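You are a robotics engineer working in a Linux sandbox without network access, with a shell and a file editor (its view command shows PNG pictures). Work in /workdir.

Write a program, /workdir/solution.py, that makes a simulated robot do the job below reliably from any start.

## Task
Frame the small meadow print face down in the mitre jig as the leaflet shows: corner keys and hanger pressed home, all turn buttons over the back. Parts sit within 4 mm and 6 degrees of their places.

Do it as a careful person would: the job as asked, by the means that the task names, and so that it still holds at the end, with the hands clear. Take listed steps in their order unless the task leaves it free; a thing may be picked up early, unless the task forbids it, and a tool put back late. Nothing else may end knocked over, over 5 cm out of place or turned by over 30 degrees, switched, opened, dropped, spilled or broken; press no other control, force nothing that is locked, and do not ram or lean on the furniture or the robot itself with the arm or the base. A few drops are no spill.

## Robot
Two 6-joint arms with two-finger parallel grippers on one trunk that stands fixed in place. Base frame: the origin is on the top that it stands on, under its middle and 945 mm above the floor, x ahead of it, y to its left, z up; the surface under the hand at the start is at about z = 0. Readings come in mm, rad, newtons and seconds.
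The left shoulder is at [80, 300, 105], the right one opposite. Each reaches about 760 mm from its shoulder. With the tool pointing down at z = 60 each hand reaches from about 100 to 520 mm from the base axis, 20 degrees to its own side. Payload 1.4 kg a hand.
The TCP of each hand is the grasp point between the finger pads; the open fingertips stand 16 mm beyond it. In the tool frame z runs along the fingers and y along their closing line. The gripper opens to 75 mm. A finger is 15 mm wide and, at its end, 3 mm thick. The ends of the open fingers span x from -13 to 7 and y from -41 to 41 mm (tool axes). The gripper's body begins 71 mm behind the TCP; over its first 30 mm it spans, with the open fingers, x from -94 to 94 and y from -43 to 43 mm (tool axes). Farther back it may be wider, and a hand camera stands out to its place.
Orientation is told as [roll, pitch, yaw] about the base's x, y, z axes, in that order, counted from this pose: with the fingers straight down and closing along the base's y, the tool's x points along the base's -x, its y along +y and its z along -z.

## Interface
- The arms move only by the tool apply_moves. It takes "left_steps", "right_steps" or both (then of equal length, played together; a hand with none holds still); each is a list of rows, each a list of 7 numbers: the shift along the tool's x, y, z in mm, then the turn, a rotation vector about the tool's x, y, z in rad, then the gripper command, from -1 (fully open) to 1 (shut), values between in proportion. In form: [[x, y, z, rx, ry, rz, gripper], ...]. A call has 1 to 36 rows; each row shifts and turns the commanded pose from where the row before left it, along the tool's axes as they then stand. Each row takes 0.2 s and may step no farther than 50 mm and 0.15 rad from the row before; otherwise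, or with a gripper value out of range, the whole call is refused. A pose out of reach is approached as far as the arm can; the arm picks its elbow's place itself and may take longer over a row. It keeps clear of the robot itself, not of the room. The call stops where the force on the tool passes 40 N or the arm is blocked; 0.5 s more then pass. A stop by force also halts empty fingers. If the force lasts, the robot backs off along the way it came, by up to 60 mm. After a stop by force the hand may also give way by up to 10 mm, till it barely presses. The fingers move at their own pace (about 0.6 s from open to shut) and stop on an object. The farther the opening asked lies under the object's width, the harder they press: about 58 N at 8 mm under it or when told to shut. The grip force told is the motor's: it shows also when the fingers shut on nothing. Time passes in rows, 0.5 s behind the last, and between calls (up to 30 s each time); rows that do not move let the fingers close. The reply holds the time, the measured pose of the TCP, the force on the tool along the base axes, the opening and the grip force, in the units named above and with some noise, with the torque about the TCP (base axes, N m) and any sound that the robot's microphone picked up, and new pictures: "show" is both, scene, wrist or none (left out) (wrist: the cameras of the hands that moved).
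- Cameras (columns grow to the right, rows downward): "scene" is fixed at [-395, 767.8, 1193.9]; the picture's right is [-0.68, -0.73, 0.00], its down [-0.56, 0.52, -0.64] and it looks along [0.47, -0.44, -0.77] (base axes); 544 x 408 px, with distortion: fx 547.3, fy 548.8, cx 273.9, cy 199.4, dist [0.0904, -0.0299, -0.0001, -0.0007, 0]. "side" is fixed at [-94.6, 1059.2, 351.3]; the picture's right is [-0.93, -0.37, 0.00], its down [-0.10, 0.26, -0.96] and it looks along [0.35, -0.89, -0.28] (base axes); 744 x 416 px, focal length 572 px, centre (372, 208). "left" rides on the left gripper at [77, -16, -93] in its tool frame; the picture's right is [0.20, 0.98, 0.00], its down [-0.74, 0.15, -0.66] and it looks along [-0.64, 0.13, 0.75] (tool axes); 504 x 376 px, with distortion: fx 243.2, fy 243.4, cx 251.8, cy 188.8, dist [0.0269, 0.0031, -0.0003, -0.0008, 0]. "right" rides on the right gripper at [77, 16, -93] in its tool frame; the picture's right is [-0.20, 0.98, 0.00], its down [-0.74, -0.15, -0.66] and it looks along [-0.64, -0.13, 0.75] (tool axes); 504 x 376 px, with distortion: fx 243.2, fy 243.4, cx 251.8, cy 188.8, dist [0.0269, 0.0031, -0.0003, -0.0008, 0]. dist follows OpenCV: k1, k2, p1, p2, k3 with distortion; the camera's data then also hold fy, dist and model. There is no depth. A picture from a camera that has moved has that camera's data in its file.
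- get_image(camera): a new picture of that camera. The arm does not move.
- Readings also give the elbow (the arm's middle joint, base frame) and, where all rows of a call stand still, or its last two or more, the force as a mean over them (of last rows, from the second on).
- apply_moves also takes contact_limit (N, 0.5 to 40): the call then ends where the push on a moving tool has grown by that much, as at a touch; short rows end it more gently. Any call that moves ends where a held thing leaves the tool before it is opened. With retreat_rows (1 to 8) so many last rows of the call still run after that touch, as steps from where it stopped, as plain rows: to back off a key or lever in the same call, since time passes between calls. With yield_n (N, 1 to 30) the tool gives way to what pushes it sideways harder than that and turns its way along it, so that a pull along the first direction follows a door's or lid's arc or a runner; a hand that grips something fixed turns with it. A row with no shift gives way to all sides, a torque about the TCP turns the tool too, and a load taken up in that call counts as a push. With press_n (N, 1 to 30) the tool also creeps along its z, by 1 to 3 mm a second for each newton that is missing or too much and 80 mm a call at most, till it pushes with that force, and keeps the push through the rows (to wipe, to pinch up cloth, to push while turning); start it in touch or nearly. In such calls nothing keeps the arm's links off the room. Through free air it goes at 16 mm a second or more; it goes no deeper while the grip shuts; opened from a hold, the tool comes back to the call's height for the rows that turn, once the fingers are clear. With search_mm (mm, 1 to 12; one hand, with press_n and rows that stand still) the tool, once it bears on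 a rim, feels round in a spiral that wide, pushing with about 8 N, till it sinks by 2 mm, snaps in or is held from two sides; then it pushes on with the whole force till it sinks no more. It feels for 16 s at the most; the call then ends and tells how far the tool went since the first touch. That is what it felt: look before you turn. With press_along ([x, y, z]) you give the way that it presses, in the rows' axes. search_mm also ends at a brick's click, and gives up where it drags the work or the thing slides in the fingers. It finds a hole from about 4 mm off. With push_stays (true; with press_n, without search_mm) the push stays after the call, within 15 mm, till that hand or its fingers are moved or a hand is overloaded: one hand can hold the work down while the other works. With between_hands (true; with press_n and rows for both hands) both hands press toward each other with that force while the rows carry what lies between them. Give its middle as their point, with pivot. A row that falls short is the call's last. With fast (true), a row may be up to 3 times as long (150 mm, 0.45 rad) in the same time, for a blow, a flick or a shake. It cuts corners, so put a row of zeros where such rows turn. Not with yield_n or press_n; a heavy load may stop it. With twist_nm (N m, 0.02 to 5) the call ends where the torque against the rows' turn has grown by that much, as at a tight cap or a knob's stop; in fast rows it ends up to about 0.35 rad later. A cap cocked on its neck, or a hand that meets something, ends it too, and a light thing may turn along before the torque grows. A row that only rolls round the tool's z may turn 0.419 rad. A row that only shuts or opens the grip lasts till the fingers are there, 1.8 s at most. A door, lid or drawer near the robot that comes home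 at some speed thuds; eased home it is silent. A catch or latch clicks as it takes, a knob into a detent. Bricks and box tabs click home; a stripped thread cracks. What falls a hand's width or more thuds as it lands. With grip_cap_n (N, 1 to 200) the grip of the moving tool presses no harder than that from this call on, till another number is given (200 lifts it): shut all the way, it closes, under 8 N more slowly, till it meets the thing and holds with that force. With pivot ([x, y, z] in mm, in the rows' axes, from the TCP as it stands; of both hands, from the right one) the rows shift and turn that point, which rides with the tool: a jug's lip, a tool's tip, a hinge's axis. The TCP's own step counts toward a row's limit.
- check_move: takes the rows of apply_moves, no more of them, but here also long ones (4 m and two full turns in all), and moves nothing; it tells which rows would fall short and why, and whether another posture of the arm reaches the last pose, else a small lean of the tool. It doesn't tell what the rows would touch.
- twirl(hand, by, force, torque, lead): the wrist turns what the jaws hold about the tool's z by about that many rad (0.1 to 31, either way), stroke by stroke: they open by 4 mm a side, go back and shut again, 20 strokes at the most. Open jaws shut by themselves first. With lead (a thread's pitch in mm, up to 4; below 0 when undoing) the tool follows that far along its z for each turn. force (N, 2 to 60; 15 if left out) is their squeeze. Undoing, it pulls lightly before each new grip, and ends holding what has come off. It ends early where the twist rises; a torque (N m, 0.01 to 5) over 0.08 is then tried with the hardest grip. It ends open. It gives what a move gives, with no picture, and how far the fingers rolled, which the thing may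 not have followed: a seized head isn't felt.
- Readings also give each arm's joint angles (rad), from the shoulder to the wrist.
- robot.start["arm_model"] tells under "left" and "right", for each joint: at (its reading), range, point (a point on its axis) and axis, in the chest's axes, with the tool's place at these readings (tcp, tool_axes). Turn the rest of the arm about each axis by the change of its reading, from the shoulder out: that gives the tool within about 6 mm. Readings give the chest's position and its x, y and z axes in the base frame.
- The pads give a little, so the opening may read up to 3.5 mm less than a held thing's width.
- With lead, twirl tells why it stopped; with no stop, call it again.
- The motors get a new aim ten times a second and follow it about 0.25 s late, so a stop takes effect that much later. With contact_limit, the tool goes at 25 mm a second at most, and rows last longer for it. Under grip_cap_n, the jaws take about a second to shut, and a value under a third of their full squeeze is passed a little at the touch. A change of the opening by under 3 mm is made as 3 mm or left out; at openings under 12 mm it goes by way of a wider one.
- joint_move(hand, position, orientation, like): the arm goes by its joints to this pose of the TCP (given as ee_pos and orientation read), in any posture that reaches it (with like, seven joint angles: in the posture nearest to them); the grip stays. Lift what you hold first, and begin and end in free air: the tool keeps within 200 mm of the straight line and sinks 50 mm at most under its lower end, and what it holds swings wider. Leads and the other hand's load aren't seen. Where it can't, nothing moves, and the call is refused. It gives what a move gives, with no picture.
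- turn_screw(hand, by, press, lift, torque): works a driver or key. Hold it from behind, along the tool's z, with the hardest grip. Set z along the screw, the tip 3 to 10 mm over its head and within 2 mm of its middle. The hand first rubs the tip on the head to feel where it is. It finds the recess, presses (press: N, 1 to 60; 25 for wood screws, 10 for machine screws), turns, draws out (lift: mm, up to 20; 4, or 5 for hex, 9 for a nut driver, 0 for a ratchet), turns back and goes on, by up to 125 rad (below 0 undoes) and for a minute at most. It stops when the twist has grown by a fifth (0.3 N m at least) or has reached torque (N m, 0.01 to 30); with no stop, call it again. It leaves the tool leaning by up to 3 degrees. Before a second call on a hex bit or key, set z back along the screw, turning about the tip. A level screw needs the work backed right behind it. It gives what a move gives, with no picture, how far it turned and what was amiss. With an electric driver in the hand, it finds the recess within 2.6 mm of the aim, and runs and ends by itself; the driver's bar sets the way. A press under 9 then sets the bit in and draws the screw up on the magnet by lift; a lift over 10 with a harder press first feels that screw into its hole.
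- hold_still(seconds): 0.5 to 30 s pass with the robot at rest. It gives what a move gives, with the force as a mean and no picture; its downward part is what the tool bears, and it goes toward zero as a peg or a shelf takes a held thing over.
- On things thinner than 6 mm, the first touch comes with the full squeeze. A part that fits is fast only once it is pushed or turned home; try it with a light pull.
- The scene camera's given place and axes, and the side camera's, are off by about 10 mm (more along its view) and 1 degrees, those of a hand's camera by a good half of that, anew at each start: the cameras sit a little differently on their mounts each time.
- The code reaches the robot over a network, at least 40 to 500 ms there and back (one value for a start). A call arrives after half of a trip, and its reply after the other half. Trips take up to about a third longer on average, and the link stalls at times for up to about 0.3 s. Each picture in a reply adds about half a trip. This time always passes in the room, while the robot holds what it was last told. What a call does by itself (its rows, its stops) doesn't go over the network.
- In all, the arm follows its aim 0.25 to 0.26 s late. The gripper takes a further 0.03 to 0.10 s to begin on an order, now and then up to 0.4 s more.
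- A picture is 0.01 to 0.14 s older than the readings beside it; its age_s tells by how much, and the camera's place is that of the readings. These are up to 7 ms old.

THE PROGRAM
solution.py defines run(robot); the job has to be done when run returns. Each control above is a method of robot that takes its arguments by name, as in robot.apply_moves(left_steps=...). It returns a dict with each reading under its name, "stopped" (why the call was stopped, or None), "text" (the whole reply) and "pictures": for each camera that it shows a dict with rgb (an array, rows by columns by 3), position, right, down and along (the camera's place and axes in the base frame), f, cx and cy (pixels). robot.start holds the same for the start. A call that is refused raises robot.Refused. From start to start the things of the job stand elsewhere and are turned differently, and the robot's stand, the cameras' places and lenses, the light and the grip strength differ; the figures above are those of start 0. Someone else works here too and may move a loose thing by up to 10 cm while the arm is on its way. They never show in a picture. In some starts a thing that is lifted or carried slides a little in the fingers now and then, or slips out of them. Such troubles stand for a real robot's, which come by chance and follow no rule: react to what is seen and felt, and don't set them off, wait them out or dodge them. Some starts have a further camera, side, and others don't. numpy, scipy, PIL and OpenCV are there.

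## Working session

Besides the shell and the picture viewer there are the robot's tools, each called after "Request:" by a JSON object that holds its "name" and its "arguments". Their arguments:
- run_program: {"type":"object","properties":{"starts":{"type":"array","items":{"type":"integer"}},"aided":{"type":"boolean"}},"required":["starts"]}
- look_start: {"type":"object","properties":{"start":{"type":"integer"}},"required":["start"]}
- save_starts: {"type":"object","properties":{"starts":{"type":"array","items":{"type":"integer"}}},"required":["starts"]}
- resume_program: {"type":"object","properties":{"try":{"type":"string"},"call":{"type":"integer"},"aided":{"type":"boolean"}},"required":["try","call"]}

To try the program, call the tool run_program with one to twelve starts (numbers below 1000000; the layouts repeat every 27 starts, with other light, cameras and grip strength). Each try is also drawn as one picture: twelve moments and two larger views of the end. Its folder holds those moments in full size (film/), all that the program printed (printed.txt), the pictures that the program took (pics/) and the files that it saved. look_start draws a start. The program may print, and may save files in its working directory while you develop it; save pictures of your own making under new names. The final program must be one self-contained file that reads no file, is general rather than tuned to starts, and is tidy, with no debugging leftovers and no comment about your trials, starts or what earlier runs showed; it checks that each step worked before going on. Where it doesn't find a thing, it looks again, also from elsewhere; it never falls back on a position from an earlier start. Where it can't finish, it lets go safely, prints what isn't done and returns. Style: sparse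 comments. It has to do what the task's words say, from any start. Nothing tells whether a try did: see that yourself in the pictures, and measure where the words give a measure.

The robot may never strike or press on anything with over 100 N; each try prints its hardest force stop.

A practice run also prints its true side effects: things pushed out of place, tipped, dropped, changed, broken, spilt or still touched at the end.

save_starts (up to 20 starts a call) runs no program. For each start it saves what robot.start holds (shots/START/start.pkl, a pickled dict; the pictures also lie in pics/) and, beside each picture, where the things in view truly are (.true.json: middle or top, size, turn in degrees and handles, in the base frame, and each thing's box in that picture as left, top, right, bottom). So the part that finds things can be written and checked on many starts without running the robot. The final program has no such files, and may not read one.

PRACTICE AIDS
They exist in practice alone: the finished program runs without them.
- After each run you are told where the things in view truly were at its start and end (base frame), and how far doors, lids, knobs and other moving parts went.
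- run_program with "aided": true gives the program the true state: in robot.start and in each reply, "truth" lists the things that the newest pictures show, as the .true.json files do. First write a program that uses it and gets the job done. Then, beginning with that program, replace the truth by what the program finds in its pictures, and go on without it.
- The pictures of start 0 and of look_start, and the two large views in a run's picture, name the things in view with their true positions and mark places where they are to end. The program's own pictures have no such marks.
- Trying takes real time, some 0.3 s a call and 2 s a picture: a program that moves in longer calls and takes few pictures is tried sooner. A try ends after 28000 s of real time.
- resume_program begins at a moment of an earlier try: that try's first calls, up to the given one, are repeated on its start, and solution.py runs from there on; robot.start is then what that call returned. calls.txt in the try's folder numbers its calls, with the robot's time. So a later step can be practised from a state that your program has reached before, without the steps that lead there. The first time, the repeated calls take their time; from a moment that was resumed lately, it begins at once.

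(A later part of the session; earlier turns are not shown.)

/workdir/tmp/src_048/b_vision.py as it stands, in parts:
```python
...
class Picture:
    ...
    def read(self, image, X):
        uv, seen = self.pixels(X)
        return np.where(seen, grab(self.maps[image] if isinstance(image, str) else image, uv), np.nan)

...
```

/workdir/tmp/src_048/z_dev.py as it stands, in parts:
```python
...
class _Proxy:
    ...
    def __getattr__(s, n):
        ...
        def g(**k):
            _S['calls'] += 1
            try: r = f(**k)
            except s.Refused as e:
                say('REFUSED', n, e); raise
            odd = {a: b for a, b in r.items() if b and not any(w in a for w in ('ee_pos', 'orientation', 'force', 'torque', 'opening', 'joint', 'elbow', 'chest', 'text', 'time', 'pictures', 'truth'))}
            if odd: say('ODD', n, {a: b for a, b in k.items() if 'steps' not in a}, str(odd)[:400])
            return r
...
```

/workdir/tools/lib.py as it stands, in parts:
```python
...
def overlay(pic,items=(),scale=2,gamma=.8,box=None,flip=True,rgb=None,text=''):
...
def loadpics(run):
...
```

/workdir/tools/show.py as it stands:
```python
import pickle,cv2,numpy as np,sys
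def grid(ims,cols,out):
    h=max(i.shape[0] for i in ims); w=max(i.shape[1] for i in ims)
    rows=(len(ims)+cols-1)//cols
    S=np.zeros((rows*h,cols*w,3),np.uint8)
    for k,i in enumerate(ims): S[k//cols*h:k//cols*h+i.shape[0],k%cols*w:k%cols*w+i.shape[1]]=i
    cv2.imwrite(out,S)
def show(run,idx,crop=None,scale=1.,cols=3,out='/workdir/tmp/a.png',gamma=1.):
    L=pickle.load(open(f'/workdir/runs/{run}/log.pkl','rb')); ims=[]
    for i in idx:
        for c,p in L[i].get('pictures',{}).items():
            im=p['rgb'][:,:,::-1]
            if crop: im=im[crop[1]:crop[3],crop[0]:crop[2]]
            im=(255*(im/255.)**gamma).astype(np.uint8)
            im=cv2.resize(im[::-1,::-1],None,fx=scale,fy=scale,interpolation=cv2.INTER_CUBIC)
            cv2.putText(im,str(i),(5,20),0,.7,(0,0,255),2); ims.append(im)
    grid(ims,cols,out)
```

```bash
cd /workdir; for s in 125 126 127 129 131 132 133; do echo == $s; grep -E "DROP|TROUBLE|tipping|REFUSED|ODD|\] home|plan" runs/049_start$s/log.txt | grep -v "TROUBLE dropped" | sed -E 's/ +/ /g' | cut -c1-105; done
```

```text
== 125
[92 p26] plan short [447.76 309.28 0. ] 11.0 left 0 [299.76 -47.12 17.1 ] 44.93 False
[112 p28] plan short [299.77 -47.6 17.1 ] 2.0 right 0 [ 299.58 -184.62 12. ] -0.07 True
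[123 p29] DROP short 45 [299.21 -49.16 104.25]
[133 p32] TROUBLE the moulding is gone
[142 p35] tipping [282.35 -30.73 15.33] [-105.65 -45.81 30.31] left 5 [294.51 -66.59 30.81] 164.93
[167 p37] plan short [297.03 -54.46 16.2 ] 3.41 right 4 [ 299.58 -184.62 12. ] -0.07 True
[200 p41] home
[200 p41] plan long [276.92 143.9 0. ] 3.48 right 1 [373.71 -85.22 12. ] 89.93 True
[203 p42] TROUBLE the long is gone
[226 p48] plan long [346.02 403.22 0. ] 4.11 left 6 [373.71 -85.22 12. ] 89.93 True
[237 p49] DROP long 45 [342.71 405.22 89.83]
[244 p51] plan long [204.35 160.56 -1.6 ] 4.81 right 20 [373.71 -85.22 12. ] 89.93 True
[278 p55] home
[278 p55] plan long [344.83 402.97 0.41] 15.25 left 5 [299.76 -47.12 17.1 ] 104.93 False
[292 p56] DROP long -30 [343.04 402.6 88.75]
[308 p61] tipping [335.36 368.01 0.52] [ -13.69 -144.41 95.39] left 5 [303.14 165.93 13.71] 159.93
[336 p66] tipping [297.56 141.56 -2.32] [ -24.76 -138.01 93.74] right 0 [233.1 133.91 13.71] 19.93
[349 p67] TROUBLE the long was missed
[365 p72] tipping [301.73 147.83 -0.84] [ -28.2 -137.08 91.13] right 5 [323.04 200.3 13.71] -40.07
[392 p74] plan long [309.49 184.17 -0.16] 2.29 left 0 [225.71 -85.03 12. ] -90.07 True
[423 p78] home
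[423 p78] plan short [413.13 229.54 -0.21] 8.73 left 14 [299.84 14.38 12. ] 179.93 True
[437 p79] DROP short -30 [438.72 227.12 86.83]
[441 p80] plan short [415.82 218.49 0.17] 11.2 left 0 [299.76 -47.12 17.1 ] -105.07 False
[461 p82] plan short [300.15 -46.82 17.1 ] 2.0 right 5 [299.84 14.38 12. ] 179.93 True
[498 p86] home
== 126
[90 p26] plan short [282.94 410.3 0. ] 2.0 left 0 [300.34 15.23 12. ] 0.02 True
[102 p27] DROP short 45 [280.97 405.72 89.17]
[106 p28] plan short [376.49 520.56 0. ] 3.47 left 1 [300.34 15.23 12. ] 0.02 True
[138 p32] home
[138 p32] plan long [394.91 602.75 0. ] 6.55 left 0 [374.3 114.76 12. ] 90.02 True
[148 p33] DROP long -30 [393.5 599.6 87.35]
[155 p35] plan long [395.85 590.87 0.64] 10.34 left 31 [374.3 114.76 12. ] 90.02 True
[191 p39] home
[191 p39] plan long [461.95 676.64 0. ] 10.36 left 2 [226.3 114.7 12. ] -89.98 True
[208 p40] DROP long -30 [452.97 670.24 78.13]
[212 p41] plan long [462.34 679.51 0.54] 10.58 left 22 [226.3 114.7 12. ] -89.98 True
[252 p45] home
[252 p45] plan short [281.35 408.64 -0.38] 11.0 left 0 [300.29 152.73 17.1 ] 75.02 False
[265 p46] DROP short 30 [281.74 407.26 90.31]
[269 p47] plan short [286.36 426.42 0.18] 12.02 left 4 [300.3 126.73 17.1 ] 75.02 False
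[285 p49] plan short [300.82 126.86 17.1 ] 2.0 left 5 [300.26 214.23 12. ] -179.98 True
[311 p53] home
== 127
[92 p27] plan short [239.62 286.46 0. ] 11.05 left 0 [300.55 -47.18 17.1 ] 44.91 False
[108 p29] plan short [301.69 -47.96 17.1 ] 2.05 right 0 [ 300.33 -184.68 12. ] -0.09 True
[123 p30] DROP short 30 [304.96 -48.27 101.77]
[136 p34] tipping [269.87 -23.94 14.79] [-106.42 -37.41 25.61] left 0 [320.04 -41.99 30.81] -75.09
[140 p35] TROUBLE the short is gone
[150 p38] tipping [269.61 -23.73 14.57] [-105.73 -37.2 25.76] left 5 [295.3 -66.64 30.81] 164.91
[179 p40] plan short [301.1 -48.28 16.23] 4.13 right 4 [ 300.33 -184.68 12. ] -0.09 True
[215 p44] home
[215 p44] plan long [274.1 126.06 0. ] 4.36 right 1 [374.49 -85.3 12. ] 89.91 True
[226 p45] TROUBLE the long was missed
[238 p48] plan long [308.48 374.05 0. ] 11.31 left 0 [300.55 -47.18 17.1 ] -0.09 False
[253 p50] plan long [300.88 -48.59 17.1 ] 2.08 right 0 [374.49 -85.3 12. ] 89.91 True
[268 p51] DROP long -30 [299.21 -51.35 105.15]
[278 p54] tipping [289.8 -96.62 16.98] [88.97 7.76 7.28] right 0 [320.02 -52.43 30.81] 74.91
[302 p58] tipping [288.43 -50.83 14.49] [-74.29 97.49 -68.24] right 6 [320.02 -52.43 30.81] -105.09
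[330 p63] tipping [296.6 -46. 15.47] [-94.15 -72.35 48.19] left 5 [295.28 -80.64 30.81] 164.91
[353 p66] plan long [297.14 -60.96 16.74] 4.06 left 6 [374.49 -85.3 12. ] 89.91 True
[389 p70] home
[389 p70] plan long [318.05 212.92 -0.79] 2.33 left 0 [226.49 -85.05 12. ] -90.09 True
[422 p74] home
[422 p74] plan short [491.44 252.72 -0.56] 3.47 left 6 [300.65 14.32 12. ] 179.91 True
[438 p75] DROP short 0 [488.24 255.06 90.29]
[442 p76] plan short [491.55 251.23 0.91] 4.24 left 15 [300.65 14.32 12. ] 179.91 True
[474 p80] home
== 129
[1 p0] ODD apply_moves {} {'head pan, tilt': [-0.051, 0.953]}
[2 p0] ODD apply_moves {} {'head pan, tilt': [-0.051, 0.953]}
[3 p0] ODD joint_move {'hand': 'left', 'position': [397.2, 295.0, 165.9], 'orientation': [-0.016, -0.1360
[4 p0] ODD apply_moves {} {'head pan, tilt': [-0.051, 0.953]}
[5 p0] ODD joint_move {'hand': 'right', 'position': [195.1, -522.7, 167.0], 'orientation': [0.00499999999
[6 p0] ODD apply_moves {} {'head pan, tilt': [-0.051, 0.953]}
[7 p0] ODD apply_moves {} {'head pan, tilt': [-0.051, 0.953]}
[8 p0] ODD apply_moves {} {'head pan, tilt': [-0.051, 0.953]}
[10 p1] ODD apply_moves {} {'head pan, tilt': [-0.051, 0.953]}
[11 p1] ODD apply_moves {} {'head pan, tilt': [-0.051, 0.953]}
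[13 p2] ODD apply_moves {} {'head pan, tilt': [-0.051, 0.953]}
[14 p2] ODD apply_moves {} {'head pan, tilt': [-0.051, 0.953]}
[16 p3] ODD apply_moves {} {'head pan, tilt': [-0.051, 0.953]}
[17 p3] ODD apply_moves {} {'head pan, tilt': [-0.051, 0.953]}
[19 p4] ODD apply_moves {} {'head pan, tilt': [-0.051, 0.953]}
[20 p4] ODD apply_moves {} {'head pan, tilt': [-0.051, 0.953]}
[22 p5] ODD apply_moves {} {'head pan, tilt': [-0.051, 0.953]}
[23 p5] ODD apply_moves {} {'head pan, tilt': [-0.051, 0.953]}
[25 p6] ODD apply_moves {} {'head pan, tilt': [-0.051, 0.953]}
[26 p6] ODD apply_moves {} {'head pan, tilt': [-0.051, 0.953]}
[28 p7] ODD apply_moves {} {'head pan, tilt': [-0.051, 0.953]}
[29 p7] ODD apply_moves {} {'head pan, tilt': [-0.051, 0.953]}
[31 p8] ODD apply_moves {} {'head pan, tilt': [-0.051, 0.953]}
[32 p8] ODD apply_moves {} {'head pan, tilt': [-0.051, 0.953]}
[34 p9] ODD apply_moves {} {'head pan, tilt': [-0.051, 0.953]}
[35 p9] ODD apply_moves {} {'head pan, tilt': [-0.051, 0.953]}
[37 p10] ODD apply_moves {} {'head pan, tilt': [-0.051, 0.953]}
[38 p10] ODD apply_moves {} {'head pan, tilt': [-0.051, 0.953]}
[39 p10] ODD apply_moves {} {'head pan, tilt': [-0.051, 0.953]}
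[40 p10] ODD apply_moves {} {'head pan, tilt': [-0.051, 0.953]}
[42 p11] ODD apply_moves {} {'head pan, tilt': [-0.051, 0.953]}
[43 p11] ODD apply_moves {} {'head pan, tilt': [-0.051, 0.953]}
[45 p12] ODD apply_moves {} {'head pan, tilt': [-0.051, 0.953]}
[46 p12] ODD apply_moves {} {'head pan, tilt': [-0.051, 0.953]}
[48 p13] ODD apply_moves {} {'head pan, tilt': [-0.051, 0.953]}
[49 p13] ODD apply_moves {} {'head pan, tilt': [-0.051, 0.953]}
[51 p14] ODD apply_moves {} {'head pan, tilt': [-0.051, 0.953]}
[52 p14] ODD apply_moves {} {'head pan, tilt': [-0.051, 0.953]}
[54 p15] ODD apply_moves {} {'head pan, tilt': [-0.051, 0.953]}
[55 p15] ODD apply_moves {} {'head pan, tilt': [-0.051, 0.953]}
[57 p16] ODD apply_moves {} {'head pan, tilt': [-0.051, 0.953]}
[58 p16] ODD apply_moves {} {'head pan, tilt': [-0.051, 0.953]}
[60 p17] ODD apply_moves {} {'head pan, tilt': [-0.051, 0.953]}
[61 p17] ODD apply_moves {} {'head pan, tilt': [-0.051, 0.953]}
[63 p18] ODD apply_moves {} {'head pan, tilt': [-0.051, 0.953]}
[64 p18] ODD apply_moves {} {'head pan, tilt': [-0.051, 0.953]}
[66 p19] ODD apply_moves {} {'head pan, tilt': [-0.051, 0.953]}
[67 p19] ODD hold_still {'seconds': 0.5} {'head pan, tilt': [-0.051, 0.953]}
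[68 p19] ODD apply_moves {} {'head pan, tilt': [-0.051, 0.953]}
[69 p19] ODD apply_moves {} {'head pan, tilt': [-0.051, 0.953]}
[71 p20] ODD apply_moves {} {'head pan, tilt': [-0.051, 0.953]}
[72 p20] ODD apply_moves {} {'head pan, tilt': [-0.051, 0.953]}
[74 p21] ODD apply_moves {} {'head pan, tilt': [-0.051, 0.953]}
[75 p21] ODD apply_moves {} {'head pan, tilt': [-0.051, 0.953]}
[77 p22] ODD apply_moves {} {'head pan, tilt': [-0.051, 0.953]}
[78 p22] ODD apply_moves {} {'head pan, tilt': [-0.051, 0.953]}
[79 p22] ODD apply_moves {} {'head pan, tilt': [-0.051, 0.953]}
[81 p23] ODD apply_moves {} {'head pan, tilt': [-0.051, 0.953]}
[82 p23] ODD apply_moves {} {'head pan, tilt': [-0.051, 0.953]}
[84 p24] ODD apply_moves {} {'head pan, tilt': [-0.051, 0.953]}
[85 p24] ODD apply_moves {} {'head pan, tilt': [-0.051, 0.953]}
[87 p25] ODD apply_moves {} {'head pan, tilt': [-0.051, 0.953]}
[88 p25] ODD apply_moves {} {'head pan, tilt': [-0.051, 0.953]}
[90 p26] ODD apply_moves {} {'head pan, tilt': [-0.051, 0.953]}
[91 p26] ODD apply_moves {} {'head pan, tilt': [-0.051, 0.953]}
[92 p26] ODD apply_moves {} {'head pan, tilt': [-0.051, 0.953]}
[93 p27] plan short [316.79 331.53 0. ] 11.07 left 0 [300.21 -47.62 17.1 ] 44.85 False
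[94 p27] ODD apply_moves {} {'head pan, tilt': [-0.051, 0.953]}
[95 p27] ODD apply_moves {} {'head pan, tilt': [-0.051, 0.953]}
[97 p28] ODD apply_moves {} {'head pan, tilt': [-0.051, 0.953]}
[98 p28] ODD apply_moves {} {'head pan, tilt': [-0.051, 0.953]}
[99 p28] ODD apply_moves {} {'head pan, tilt': [-0.051, 0.953]}
[100 p28] ODD apply_moves {} {'head pan, tilt': [-0.051, 0.953]}
[101 p28] ODD apply_moves {} {'head pan, tilt': [-0.051, 0.953]}
[102 p28] ODD apply_moves {} {'head pan, tilt': [-0.051, 0.953]}
[103 p28] ODD apply_moves {} {'head pan, tilt': [-0.051, 0.953]}
[105 p29] ODD apply_moves {} {'head pan, tilt': [-0.051, 0.953]}
[106 p29] ODD apply_moves {} {'head pan, tilt': [-0.051, 0.953]}
[107 p29] ODD apply_moves {} {'head pan, tilt': [-0.051, 0.953]}
[108 p29] ODD apply_moves {} {'head pan, tilt': [-0.051, 0.953]}
[109 p29] ODD apply_moves {} {'head pan, tilt': [-0.051, 0.953]}
[109 p29] plan short [300.73 -47.44 17.1 ] 2.0 right 0 [ 299.84 -185.12 12. ] -0.15 True
[110 p29] ODD apply_moves {} {'head pan, tilt': [-0.051, 0.953]}
[111 p29] ODD apply_moves {} {'head pan, tilt': [-0.051, 0.953]}
[112 p29] ODD apply_moves {} {'head pan, tilt': [-0.051, 0.953]}
[114 p30] ODD apply_moves {} {'head pan, tilt': [-0.051, 0.953]}
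[115 p30] ODD apply_moves {} {'head pan, tilt': [-0.051, 0.953]}
[116 p30] ODD apply_moves {} {'head pan, tilt': [-0.051, 0.953]}
[117 p30] ODD apply_moves {} {'head pan, tilt': [-0.051, 0.953]}
[118 p30] ODD apply_moves {} {'head pan, tilt': [-0.051, 0.953]}
[119 p30] ODD apply_moves {} {'head pan, tilt': [-0.051, 0.953]}
[120 p30] ODD apply_moves {} {'head pan, tilt': [-0.051, 0.953]}
[121 p30] ODD apply_moves {} {'head pan, tilt': [-0.051, 0.953]}
[123 p31] ODD apply_moves {} {'head pan, tilt': [-0.051, 0.953]}
[124 p31] ODD apply_moves {} {'head pan, tilt': [-0.051, 0.953]}
[125 p31] ODD apply_moves {} {'head pan, tilt': [-0.051, 0.953]}
[126 p31] ODD apply_moves {} {'head pan, tilt': [-0.051, 0.953]}
[127 p31] ODD apply_moves {} {'head pan, tilt': [-0.051, 0.953]}
[128 p31] ODD apply_moves {} {'head pan, tilt': [-0.051, 0.953]}
[129 p31] ODD apply_moves {} {'head pan, tilt': [-0.051, 0.953]}
[130 p31] ODD apply_moves {} {'head pan, tilt': [-0.051, 0.953]}
[131 p31] ODD apply_moves {} {'head pan, tilt': [-0.051, 0.953]}
[132 p31] ODD apply_moves {} {'head pan, tilt': [-0.051, 0.953]}
[133 p31] ODD apply_moves {} {'head pan, tilt': [-0.051, 0.953]}
[134 p31] ODD apply_moves {} {'head pan, tilt': [-0.051, 0.953]}
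[136 p32] ODD apply_moves {} {'head pan, tilt': [-0.051, 0.953]}
[137 p32] ODD apply_moves {} {'head pan, tilt': [-0.051, 0.953]}
[138 p33] home
[138 p33] plan long [205.49 153. 0. ] 2.32 right 0 [374.11 -85.81 12. ] 89.85 True
[139 p33] ODD apply_moves {} {'head pan, tilt': [-0.051, 0.953]}
[140 p33] ODD apply_moves {} {'head pan, tilt': [-0.051, 0.953]}
[142 p34] ODD apply_moves {} {'head pan, tilt': [-0.051, 0.953]}
[143 p34] ODD apply_moves {} {'head pan, tilt': [-0.051, 0.953]}
[144 p34] ODD apply_moves {} {'head pan, tilt': [-0.051, 0.953]}
[145 p34] ODD apply_moves {} {'head pan, tilt': [-0.051, 0.953]}
[146 p34] ODD apply_moves {} {'head pan, tilt': [-0.051, 0.953]}
[147 p34] ODD apply_moves {} {'head pan, tilt': [-0.051, 0.953]}
[148 p34] ODD apply_moves {} {'head pan, tilt': [-0.051, 0.953]}
[149 p34] ODD apply_moves {} {'head pan, tilt': [-0.051, 0.953]}
[150 p34] ODD apply_moves {} {'head pan, tilt': [-0.051, 0.953]}
[150 p34] DROP long -30 [205.81 156.06 84.42]
[151 p34] ODD apply_moves {} {'head pan, tilt': [-0.051, 0.953], 'heard': 'thud'}
[152 p34] ODD apply_moves {} {'head pan, tilt': [-0.051, 0.953]}
[153 p34] ODD apply_moves {} {'head pan, tilt': [-0.051, 0.953]}
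[154 p34] ODD apply_moves {} {'head pan, tilt': [-0.051, 0.953]}
[155 p34] ODD apply_moves {} {'head pan, tilt': [-0.051, 0.953]}
[156 p35] plan long [390.56 458.5 0. ] 4.48 left 6 [374.11 -85.81 12. ] 89.85 True
[157 p35] ODD apply_moves {} {'head pan, tilt': [-0.051, 0.953]}
[158 p35] ODD apply_moves {} {'head pan, tilt': [-0.051, 0.953]}
[160 p36] ODD apply_moves {} {'head pan, tilt': [-0.051, 0.953]}
[161 p36] ODD apply_moves {} {'head pan, tilt': [-0.051, 0.953]}
[162 p36] ODD apply_moves {} {'head pan, tilt': [-0.051, 0.953]}
[163 p36] ODD apply_moves {} {'head pan, tilt': [-0.051, 0.953]}
[164 p36] ODD apply_moves {} {'head pan, tilt': [-0.051, 0.953]}
[165 p36] ODD apply_moves {} {'head pan, tilt': [-0.051, 0.953]}
[166 p36] ODD apply_moves {} {'head pan, tilt': [-0.051, 0.953]}
[167 p36] ODD apply_moves {} {'head pan, tilt': [-0.051, 0.953]}
[168 p36] ODD apply_moves {} {'head pan, tilt': [-0.051, 0.953]}
[169 p36] ODD apply_moves {} {'head pan, tilt': [-0.051, 0.953]}
[170 p36] ODD apply_moves {} {'head pan, tilt': [-0.051, 0.953]}
[171 p36] ODD apply_moves {} {'head pan, tilt': [-0.051, 0.953]}
[172 p37] TROUBLE the left arm cannot reach
[173 p37] ODD apply_moves {} {'head pan, tilt': [-0.051, 0.953]}
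[174 p37] ODD apply_moves {} {'head pan, tilt': [-0.051, 0.953]}
[176 p38] ODD apply_moves {} {'head pan, tilt': [-0.051, 0.953]}
[177 p38] ODD apply_moves {} {'head pan, tilt': [-0.051, 0.953]}
[178 p38] ODD apply_moves {} {'head pan, tilt': [-0.051, 0.953]}
[179 p38] ODD apply_moves {} {'head pan, tilt': [-0.051, 0.953]}
[179 p38] plan long [300.43 -47.19 17.1 ] 3.47 right 1 [374.11 -85.81 12. ] 89.85 True
[180 p38] ODD apply_moves {} {'head pan, tilt': [-0.051, 0.953]}
[181 p38] ODD apply_moves {} {'head pan, tilt': [-0.051, 0.953]}
[182 p38] ODD apply_moves {} {'head pan, tilt': [-0.051, 0.953]}
[184 p39] ODD apply_moves {} {'head pan, tilt': [-0.051, 0.953]}
[185 p39] ODD apply_moves {} {'head pan, tilt': [-0.051, 0.953]}
[186 p39] ODD apply_moves {} {'head pan, tilt': [-0.051, 0.953]}
[187 p39] ODD apply_moves {} {'head pan, tilt': [-0.051, 0.953]}
[188 p39] ODD apply_moves {} {'head pan, tilt': [-0.051, 0.953]}
[189 p39] ODD apply_moves {} {'head pan, tilt': [-0.051, 0.953]}
[190 p39] ODD apply_moves {} {'head pan, tilt': [-0.051, 0.953]}
[191 p39] ODD apply_moves {} {'head pan, tilt': [-0.051, 0.953]}
[193 p40] ODD apply_moves {} {'head pan, tilt': [-0.051, 0.953]}
[194 p40] ODD apply_moves {} {'head pan, tilt': [-0.051, 0.953]}
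[195 p40] ODD apply_moves {} {'head pan, tilt': [-0.051, 0.953]}
[196 p40] ODD apply_moves {} {'head pan, tilt': [-0.051, 0.953]}
[197 p40] ODD apply_moves {} {'head pan, tilt': [-0.051, 0.953]}
[198 p40] ODD apply_moves {} {'head pan, tilt': [-0.051, 0.953]}
[199 p40] ODD apply_moves {} {'head pan, tilt': [-0.051, 0.953]}
[200 p40] ODD apply_moves {} {'head pan, tilt': [-0.051, 0.953]}
[201 p40] ODD apply_moves {} {'head pan, tilt': [-0.051, 0.953]}
[202 p40] ODD apply_moves {} {'head pan, tilt': [-0.051, 0.953]}
[203 p40] ODD apply_moves {} {'head pan, tilt': [-0.051, 0.953]}
[204 p40] ODD apply_moves {} {'head pan, tilt': [-0.051, 0.953]}
[206 p41] ODD apply_moves {} {'head pan, tilt': [-0.051, 0.953]}
[207 p41] ODD apply_moves {} {'head pan, tilt': [-0.051, 0.953]}
[208 p42] home
[208 p42] plan long [205.38 153.46 -0.67] 3.81 right 6 [226.11 -85.42 12. ] -90.15 True
[209 p42] ODD apply_moves {} {'head pan, tilt': [-0.051, 0.953]}
[210 p42] ODD apply_moves {} {'head pan, tilt': [-0.051, 0.953]}
[212 p43] ODD apply_moves {} {'head pan, tilt': [-0.051, 0.953]}
[213 p43] ODD apply_moves {} {'head pan, tilt': [-0.051, 0.953]}
[214 p43] ODD apply_moves {} {'head pan, tilt': [-0.051, 0.953]}
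[215 p43] ODD apply_moves {} {'head pan, tilt': [-0.051, 0.953]}
[216 p43] ODD apply_moves {} {'head pan, tilt': [-0.051, 0.953]}
[217 p43] ODD apply_moves {} {'head pan, tilt': [-0.051, 0.953]}
[218 p43] ODD apply_moves {} {'head pan, tilt': [-0.051, 0.953]}
[219 p43] ODD apply_moves {} {'head pan, tilt': [-0.051, 0.953]}
[220 p43] ODD apply_moves {} {'head pan, tilt': [-0.051, 0.953]}
[221 p43] ODD apply_moves {} {'head pan, tilt': [-0.051, 0.953]}
[222 p43] ODD apply_moves {} {'head pan, tilt': [-0.051, 0.953]}
[223 p43] ODD apply_moves {} {'head pan, tilt': [-0.051, 0.953]}
[223 p43] DROP long 0 [204.37 156.5 88.7 ]
[224 p43] ODD apply_moves {} {'head pan, tilt': [-0.051, 0.953]}
[225 p43] ODD apply_moves {} {'head pan, tilt': [-0.051, 0.953]}
[226 p43] ODD apply_moves {} {'head pan, tilt': [-0.051, 0.953]}
[227 p43] ODD apply_moves {} {'head pan, tilt': [-0.051, 0.953]}
[229 p44] ODD apply_moves {} {'head pan, tilt': [-0.051, 0.953]}
[230 p44] ODD apply_moves {} {'head pan, tilt': [-0.051, 0.953]}
[231 p45] plan long [202.36 162.34 -1.22] 4.68 right 5 [226.11 -85.42 12. ] -90.15 True
[232 p45] ODD apply_moves {} {'head pan, tilt': [-0.051, 0.953]}
[233 p45] ODD apply_moves {} {'head pan, tilt': [-0.051, 0.953]}
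[234 p45] ODD apply_moves {} {'head pan, tilt': [-0.051, 0.953]}
[236 p46] ODD apply_moves {} {'head pan, tilt': [-0.051, 0.953]}
[237 p46] ODD apply_moves {} {'head pan, tilt': [-0.051, 0.953]}
[238 p46] ODD apply_moves {} {'head pan, tilt': [-0.051, 0.953]}
[239 p46] ODD apply_moves {} {'head pan, tilt': [-0.051, 0.953]}
[240 p46] ODD apply_moves {} {'head pan, tilt': [-0.051, 0.953]}
[241 p46] ODD apply_moves {} {'head pan, tilt': [-0.051, 0.953]}
[242 p46] ODD apply_moves {} {'head pan, tilt': [-0.051, 0.953]}
[243 p46] ODD apply_moves {} {'head pan, tilt': [-0.051, 0.953]}
[244 p46] ODD apply_moves {} {'head pan, tilt': [-0.051, 0.953]}
[245 p46] ODD apply_moves {} {'head pan, tilt': [-0.051, 0.953]}
[247 p47] ODD apply_moves {} {'head pan, tilt': [-0.051, 0.953]}
[248 p47] ODD apply_moves {} {'head pan, tilt': [-0.051, 0.953]}
[249 p47] ODD apply_moves {} {'head pan, tilt': [-0.051, 0.953]}
[250 p47] ODD apply_moves {} {'head pan, tilt': [-0.051, 0.953]}
[251 p47] ODD apply_moves {} {'head pan, tilt': [-0.051, 0.953]}
[252 p47] ODD apply_moves {} {'head pan, tilt': [-0.051, 0.953]}
[253 p47] ODD apply_moves {} {'head pan, tilt': [-0.051, 0.953]}
[254 p47] ODD apply_moves {} {'head pan, tilt': [-0.051, 0.953]}
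[255 p47] ODD apply_moves {} {'head pan, tilt': [-0.051, 0.953]}
[256 p47] ODD apply_moves {} {'head pan, tilt': [-0.051, 0.953]}
[257 p47] ODD apply_moves {} {'head pan, tilt': [-0.051, 0.953]}
[259 p48] ODD apply_moves {} {'head pan, tilt': [-0.051, 0.953]}
[260 p48] ODD apply_moves {} {'head pan, tilt': [-0.051, 0.953]}
[261 p49] home
[261 p49] plan short [468.51 185.97 0. ] 14.68 left 21 [300.14 -73.62 17.1 ] -105.15 False
[262 p49] ODD apply_moves {} {'head pan, tilt': [-0.051, 0.953]}
[263 p49] ODD apply_moves {} {'head pan, tilt': [-0.051, 0.953]}
[265 p50] ODD apply_moves {} {'head pan, tilt': [-0.051, 0.953]}
[266 p50] ODD apply_moves {} {'head pan, tilt': [-0.051, 0.953]}
[267 p50] ODD apply_moves {} {'head pan, tilt': [-0.051, 0.953]}
[268 p50] ODD apply_moves {} {'head pan, tilt': [-0.051, 0.953]}
[269 p50] ODD apply_moves {} {'head pan, tilt': [-0.051, 0.953]}
[269 p50] DROP short 30 [442.95 182.1 86. ]
[270 p50] ODD apply_moves {} {'head pan, tilt': [-0.051, 0.953]}
[271 p50] ODD apply_moves {} {'head pan, tilt': [-0.051, 0.953]}
[272 p50] ODD apply_moves {} {'head pan, tilt': [-0.051, 0.953]}
[273 p51] plan short [467.56 165.59 -0.42] 21.38 left 42 [300.14 -73.62 17.1 ] -105.15 False
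[274 p51] ODD apply_moves {} {'head pan, tilt': [-0.051, 0.953]}
[275 p51] ODD apply_moves {} {'head pan, tilt': [-0.051, 0.953]}
[277 p52] ODD apply_moves {} {'head pan, tilt': [-0.051, 0.953]}
[278 p52] ODD apply_moves {} {'head pan, tilt': [-0.051, 0.953]}
[279 p52] ODD apply_moves {} {'head pan, tilt': [-0.051, 0.953]}
[280 p52] ODD apply_moves {} {'head pan, tilt': [-0.051, 0.953]}
[281 p52] ODD apply_moves {} {'head pan, tilt': [-0.051, 0.953]}
[282 p52] ODD apply_moves {} {'head pan, tilt': [-0.051, 0.953]}
[283 p52] ODD apply_moves {} {'head pan, tilt': [-0.051, 0.953]}
[284 p52] ODD apply_moves {} {'head pan, tilt': [-0.051, 0.953]}
[285 p52] ODD apply_moves {} {'head pan, tilt': [-0.051, 0.953]}
[287 p53] ODD apply_moves {} {'head pan, tilt': [-0.051, 0.953]}
[288 p53] ODD apply_moves {} {'head pan, tilt': [-0.051, 0.953]}
[289 p53] ODD apply_moves {} {'head pan, tilt': [-0.051, 0.953]}
[290 p53] ODD apply_moves {} {'head pan, tilt': [-0.051, 0.953]}
[290 p53] plan short [301.75 -74.85 17.1 ] 2.01 right 5 [300.37 13.88 12. ] 179.85 True
[291 p53] ODD apply_moves {} {'head pan, tilt': [-0.051, 0.953]}
[292 p53] ODD apply_moves {} {'head pan, tilt': [-0.051, 0.953]}
[293 p53] ODD apply_moves {} {'head pan, tilt': [-0.051, 0.953]}
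[295 p54] ODD apply_moves {} {'head pan, tilt': [-0.051, 0.953]}
[296 p54] ODD apply_moves {} {'head pan, tilt': [-0.051, 0.953]}
[297 p54] ODD apply_moves {} {'head pan, tilt': [-0.051, 0.953]}
[298 p54] ODD apply_moves {} {'head pan, tilt': [-0.051, 0.953]}
[299 p54] ODD apply_moves {} {'head pan, tilt': [-0.051, 0.953]}
[300 p54] ODD apply_moves {} {'head pan, tilt': [-0.051, 0.953]}
[301 p54] ODD apply_moves {} {'head pan, tilt': [-0.051, 0.953]}
[303 p55] ODD apply_moves {} {'head pan, tilt': [-0.051, 0.953]}
[304 p55] ODD apply_moves {} {'head pan, tilt': [-0.051, 0.953]}
[305 p55] ODD apply_moves {} {'head pan, tilt': [-0.051, 0.953]}
[306 p55] ODD apply_moves {} {'head pan, tilt': [-0.051, 0.953]}
[307 p55] ODD apply_moves {} {'head pan, tilt': [-0.051, 0.953]}
[308 p55] ODD apply_moves {} {'head pan, tilt': [-0.051, 0.953]}
[309 p55] ODD apply_moves {} {'head pan, tilt': [-0.051, 0.953]}
[310 p55] ODD apply_moves {} {'head pan, tilt': [-0.051, 0.953]}
[311 p55] ODD apply_moves {} {'head pan, tilt': [-0.051, 0.953]}
[312 p55] ODD apply_moves {} {'head pan, tilt': [-0.051, 0.953]}
[313 p55] ODD apply_moves {} {'head pan, tilt': [-0.051, 0.953]}
[315 p56] ODD apply_moves {} {'head pan, tilt': [-0.051, 0.953]}
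[316 p56] ODD apply_moves {} {'head pan, tilt': [-0.051, 0.953]}
[317 p57] home
== 131
[78 p22] plan short [282.72 550.54 0. ] 2.0 left 0 [300.24 15.88 12. ] 0.08 True
[91 p23] DROP short -45 [282.5 545.16 88.67]
[101 p26] tipping [273.36 543.31 2.26] [90.09 4.99 5.4 ] left 0 [300.08 133.22 30.81] 0.08
[123 p28] plan short [287.01 469.56 0. ] 3.31 left 4 [300.24 15.88 12. ] 0.08 True
[154 p32] home
[154 p32] plan long [361.75 375.42 0. ] 7.04 left 24 [374.1 115.49 12. ] 90.08 True
[194 p36] TROUBLE the long is not where it was put
[198 p37] plan long [374.21 106.31 34.83] 2.13 left 5 [374.1 115.49 12. ] 90.08 True
[238 p41] TROUBLE the long is not where it was put
[247 p44] TROUBLE the moulding is gone
[263 p49] TROUBLE the moulding is gone
[277 p53] TROUBLE the moulding is gone
[291 p57] TROUBLE the moulding is gone
[302 p60] TROUBLE the moulding is gone
[311 p63] TROUBLE a moulding that lies on its side is out of reach
[353 p76] TROUBLE the moulding is gone
[380 p84] TROUBLE a moulding that lies on its side is out of reach
[394 p88] TROUBLE the moulding is gone
[419 p96] TROUBLE the moulding is gone
[428 p99] TROUBLE the moulding is gone
[439 p102] TROUBLE a moulding that lies on its side is out of reach
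[449 p105] TROUBLE the moulding is gone
[475 p113] TROUBLE the moulding is gone
[486 p116] TROUBLE the moulding is gone
[498 p120] TROUBLE the moulding is gone
[530 p129] TROUBLE the moulding is gone
[542 p133] TROUBLE the moulding is gone
[570 p142] tipping [442.1 121.6 8.62] [-111.64 -111.9 27.6 ] right 3 [300.11 111.55 30.81] 0.08
== 132
[80 p23] plan short [342.34 254.99 0. ] 11.26 left 0 [299.41 -46.62 17.1 ] 44.87 False
[98 p25] plan short [300.09 -47.55 17.1 ] 2.14 right 0 [ 299.11 -184.12 12. ] -0.13 True
[108 p26] DROP short 30 [300.59 -49.56 104.73]
[134 p34] tipping [239.4 26.79 21.39] [156.43 70.13 5.99] right 0 [318.87 -51.88 30.81] 74.87
[144 p35] TROUBLE the short was missed
[160 p40] tipping [239.49 27.11 21.39] [156.33 70.92 5.69] right 1 [318.87 -51.88 30.81] 74.87
[172 p41] TROUBLE the short was missed
[187 p45] tipping [239.62 27.46 21.29] [155.84 71.79 5.72] right 11 [318.87 -51.88 30.81] 74.87
[191 p46] TROUBLE the short is gone
[220 p55] tipping [239.65 27.19 21.1 ] [155.52 71.47 6.09] right 10 [318.87 -51.88 30.81] 74.87
[230 p56] TROUBLE the short was missed
== 133
[86 p24] plan short [200.82 104.66 0. ] 2.09 right 0 [ 300.44 -184.55 12. ] 0.01 True
[99 p25] DROP short -45 [201.04 98.04 79.15]
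[110 p28] tipping [195.46 75.97 -0.9 ] [88.22 -4.66 -5.4 ] left 0 [233.49 95.99 13.71] -19.99
[134 p32] tipping [231.54 94.4 3.1 ] [ 88.63 -17. -13.89] left 10 [233.49 95.99 13.71] -19.99
[151 p34] plan short [241.16 119.16 -0.13] 3.65 right 4 [ 300.44 -184.55 12. ] 0.01 True
[163 p35] TROUBLE the short was missed
[167 p36] plan short [240.93 119.68 -0.61] 3.73 right 1 [ 300.44 -184.55 12. ] 0.01 True
[201 p40] home
[201 p40] plan long [339.46 391.03 0. ] 12.09 left 0 [300.41 -47.05 17.1 ] 0.01 False
[213 p41] DROP long 30 [338.8 385.63 88.44]
[217 p42] plan long [286.41 214.65 0. ] 12.49 left 1 [300.41 -61.05 17.1 ] -14.99 False
[239 p44] plan long [300.72 -59.58 17.1 ] 2.02 right 0 [374.42 -85.04 12. ] 90.01 True
[274 p48] home
[274 p48] plan long [340.73 388.99 -0.53] 3.18 left 0 [226.42 -85.06 12. ] -89.99 True
[285 p49] DROP long 0 [341.22 384.63 91.54]
[289 p50] plan long [343.04 385.58 0.7 ] 3.47 left 1 [226.42 -85.06 12. ] -89.99 True
[328 p54] home
[328 p54] plan short [279.15 320.62 0. ] 12.02 left 0 [300.41 -47.05 17.1 ] -104.99 False
[342 p55] DROP short -45 [281.97 315.34 88.99]
[346 p56] plan short [283.24 314.57 -0.35] 12.57 left 1 [300.42 -73.05 17.1 ] -89.99 False
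[363 p58] plan short [300.55 -72.03 17.1 ] 2.1 right 5 [300.4 14.45 12. ] -179.99 True
[397 p62] home
```

```bash
cd /workdir && sed -i "s/'text', 'time', 'pictures', 'truth'/'text', 'time', 'pictures', 'truth', 'head'/" src/z_dev.py; grep -l "head pan" runs/*/log.txt; for a in "125 308 395" "127 278 353" "133 110 167" "132 134 232"; do set -- $a; echo == $1; awk -v a=$2 -v b=$3 '{n=substr($1,2)+0} n>=a && n<=b' runs/049_start$1/log.txt | grep -E "tipping|grip|offset|refit|TROUBLE" | sed -E 's/ +/ /g' | cut -c1-110; done
```

```text
runs/049_start129/log.txt
== 125
[308 p61] refit 0.92 391 [-0.01 -0.55 -0.51 0.09 0.02 -0.18]
[308 p61] tipping [335.36 368.01 0.52] [ -13.69 -144.41 95.39] left 5 [303.14 165.93 13.71] 159.93
[311 p62] refit 0.95 201 [-0.99 0.66 -0.47 0.03 0.01 0.14]
[317 p62] grip 21.6 [-0.3 0.38 0.26 -0.13 -0.19 -0.21]
[320 p62] offset [-0.53 -1.77 0.72 -0.53 -0.46 -0.32] [0.5 0.1 1. ]
[321 p62] offset [-1.56 2.9 1.38 0.01 0.11 -0.11] [ 0.2 -0.3 2.9]
[336 p66] refit 0.95 454 [-0.38 0.42 0.32 1.45 0.14 -0.36]
[336 p66] tipping [297.56 141.56 -2.32] [ -24.76 -138.01 93.74] right 0 [233.1 133.91 13.71] 19.93
[340 p67] refit 0.92 170 [ 1.42 0.05 -0.1 -0.06 -0.05 0.07]
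[349 p67] TROUBLE the long was missed
[365 p72] refit 0.98 473 [-0.57 -0.89 0.21 0.17 0.25 -0.18]
[365 p72] tipping [301.73 147.83 -0.84] [ -28.2 -137.08 91.13] right 5 [323.04 200.3 13.71] -40.07
[369 p73] refit 0.88 183 [-0.49 0.29 -0.49 0. -0.42 0.05]
[377 p73] grip 21.6 [-1.16 0.04 0.8 0.02 0.25 0.19]
[382 p73] offset [ 0.65 1.38 0.04 -0.16 -0.08 -0.09] [0.5 0.6 0.1]
[383 p73] offset [ 1.41 0.39 0.19 -0.15 -0.18 -0.12] [ 0.1 -0.1 1.9]
[395 p75] refit 0.85 209 [ 2. 0.25 -0.43 -0.24 -0.06 -0.11]
== 127
[278 p54] refit 0.79 294 [-0.3 -0.26 -0.36 -1.16 0.23 0.99]
[278 p54] tipping [289.8 -96.62 16.98] [88.97 7.76 7.28] right 0 [320.02 -52.43 30.81] 74.91
[281 p55] refit 0.94 174 [ 0.46 -0.4 -0.59 0.02 0.21 -0.29]
[286 p55] grip 21.2 [-0.02 0.42 0.3 0.15 0. -0.12]
[289 p55] offset [ 1.46 0.08 -0.14 0.83 -0.3 -0.69] [0.2 0.4 1.5]
[290 p55] offset [ 0.37 1.1 -1.44 0.43 0.05 -0.14] [0. 0.2 1.8]
[302 p58] refit 0.76 239 [16.88 -2.1 -1.16 -1.13 -4.03 4.87]
[302 p58] tipping [288.43 -50.83 14.49] [-74.29 97.49 -68.24] right 6 [320.02 -52.43 30.81] -105.09
[305 p59] refit 0.58 156 [-2.52 0.1 0.82 -0.04 -0.05 0.38]
[309 p59] grip 24.0 [-0.92 0.26 -3.65 0.08 -0.27 0.1 ]
[312 p59] offset [-0.41 -1.52 -0.46 -0.69 0.34 0.19] [-0.6 -0.2 0.4]
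[313 p59] offset [-0.91 0.83 -0.23 -0.05 0.15 0.15] [ 1. -3.2 3.3]
[330 p63] refit 0.83 298 [ 0.58 -1.97 -1.39 -5.83 -0.06 1.04]
[330 p63] tipping [296.6 -46. 15.47] [-94.15 -72.35 48.19] left 5 [295.28 -80.64 30.81] 164.91
[334 p64] refit 0.93 158 [-1.34 -0.24 -0.24 0.01 -0.04 -0.13]
[338 p64] grip 21.5 [-0.43 0.64 0.28 -0.02 0.06 -0.02]
[342 p64] offset [-1.29 -0.99 0.24 -0.47 0.47 0.01] [0.4 0.3 0.7]
[343 p64] offset [-0.05 -1.55 0.11 -0.59 0.18 0.44] [-0.2 -1.8 0.8]
== 133
[110 p28] refit 0.95 267 [-1.26 0.32 -0.61 -0.46 0.64 2.39]
[110 p28] tipping [195.46 75.97 -0.9 ] [88.22 -4.66 -5.4 ] left 0 [233.49 95.99 13.71] -19.99
[113 p29] refit 0.91 179 [ 0.33 0.28 0.21 0.53 -0.19 -0.14]
[117 p29] grip 21.3 [ 0.93 0.36 0.5 -0.29 0.44 -0.34]
[120 p29] offset [-0.71 0.87 1.11 0.24 0.41 0.06] [ 0.6 -0.3 1.1]
[121 p29] offset [-1.41 -5.81 2.33 -0.7 -0.06 1.43] [ 0.2 -0.2 5.6]
[134 p32] refit 0.85 263 [-0.02 0.57 0.29 0.08 0.1 -0.68]
[134 p32] tipping [231.54 94.4 3.1 ] [ 88.63 -17. -13.89] left 10 [233.49 95.99 13.71] -19.99
[137 p33] refit 0.73 143 [ 0.36 -1.51 0.18 0.11 -0.26 0.39]
[141 p33] grip 21.3 [-0.48 -0.3 0.38 0.03 -0.11 -0.01]
[144 p33] offset [ 0.23 -1.45 1.06 0.54 0.17 -0.25] [-0.3 0.2 0.2]
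[145 p33] offset [-0.6 0.52 -0.57 0.31 0.04 -0.31] [-0.1 -0.6 1.2]
[155 p35] refit 0.98 198 [-0.92 0.95 -0.21 0.02 0.11 0.15]
[163 p35] TROUBLE the short was missed
== 132
[134 p34] refit 0.86 236 [-0.17 -0.04 0.51 1.25 0.47 -0.11]
[134 p34] tipping [239.4 26.79 21.39] [156.43 70.13 5.99] right 0 [318.87 -51.88 30.81] 74.87
[138 p35] refit 0.67 89 [ 0.18 -0. -0.6 0.11 0. 0.05]
[142 p35] grip 28.6 [-0.61 1.51 -0.03 -0.3 -0.02 -0.09]
[144 p35] TROUBLE the short was missed
[160 p40] refit 0.89 237 [ 1.23 0.14 -0.12 -0.59 -1.26 0.24]
[160 p40] tipping [239.49 27.11 21.39] [156.33 70.92 5.69] right 1 [318.87 -51.88 30.81] 74.87
[164 p41] refit 0.77 95 [-0.03 0.12 -0.08 -0.08 0.09 0. ]
[170 p41] grip 28.7 [ 1.14 0.68 0.16 -0.54 0.6 -0.65]
[172 p41] TROUBLE the short was missed
[187 p45] refit 0.86 218 [-1.14 -0.02 -1.87 10.39 0.85 -0.22]
[187 p45] tipping [239.62 27.46 21.29] [155.84 71.79 5.72] right 11 [318.87 -51.88 30.81] 74.87
[191 p46] refit 0.55 65 [ 3.98 1.77 -0.6 -0.02 0.06 -0.57]
[191 p46] TROUBLE the short is gone
[220 p55] refit 0.84 216 [ 1.21 1.18 -2.06 19.99 -2.71 0.73]
[220 p55] tipping [239.65 27.19 21.1 ] [155.52 71.47 6.09] right 10 [318.87 -51.88 30.81] 74.87
[224 p56] refit 0.82 100 [-0.43 0.47 0.61 0.02 -0.03 -0.08]
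[228 p56] grip 28.6 [-0.31 0.46 0.27 -0.4 -0.08 0.11]
[230 p56] TROUBLE the short was missed
```

```bash
cd /workdir && rm -f tmp/a.png && python -c "
exec(open('tools/lib.py').read())
ims=[]
for run,idx in (('049_start132',[33,34,35,41]),('049_start125',[61,62,66,67]),('049_start127',[55,58,59,63]),('049_start133',[29,32,33,35])):
    P=loadpics(run); ims+=[overlay(P[i],scale=.85,text=run[-3:]+' '+str(i)) for i in idx]
grid(ims,4,'tmp/a.png')
"
```

```text
(no output)
```

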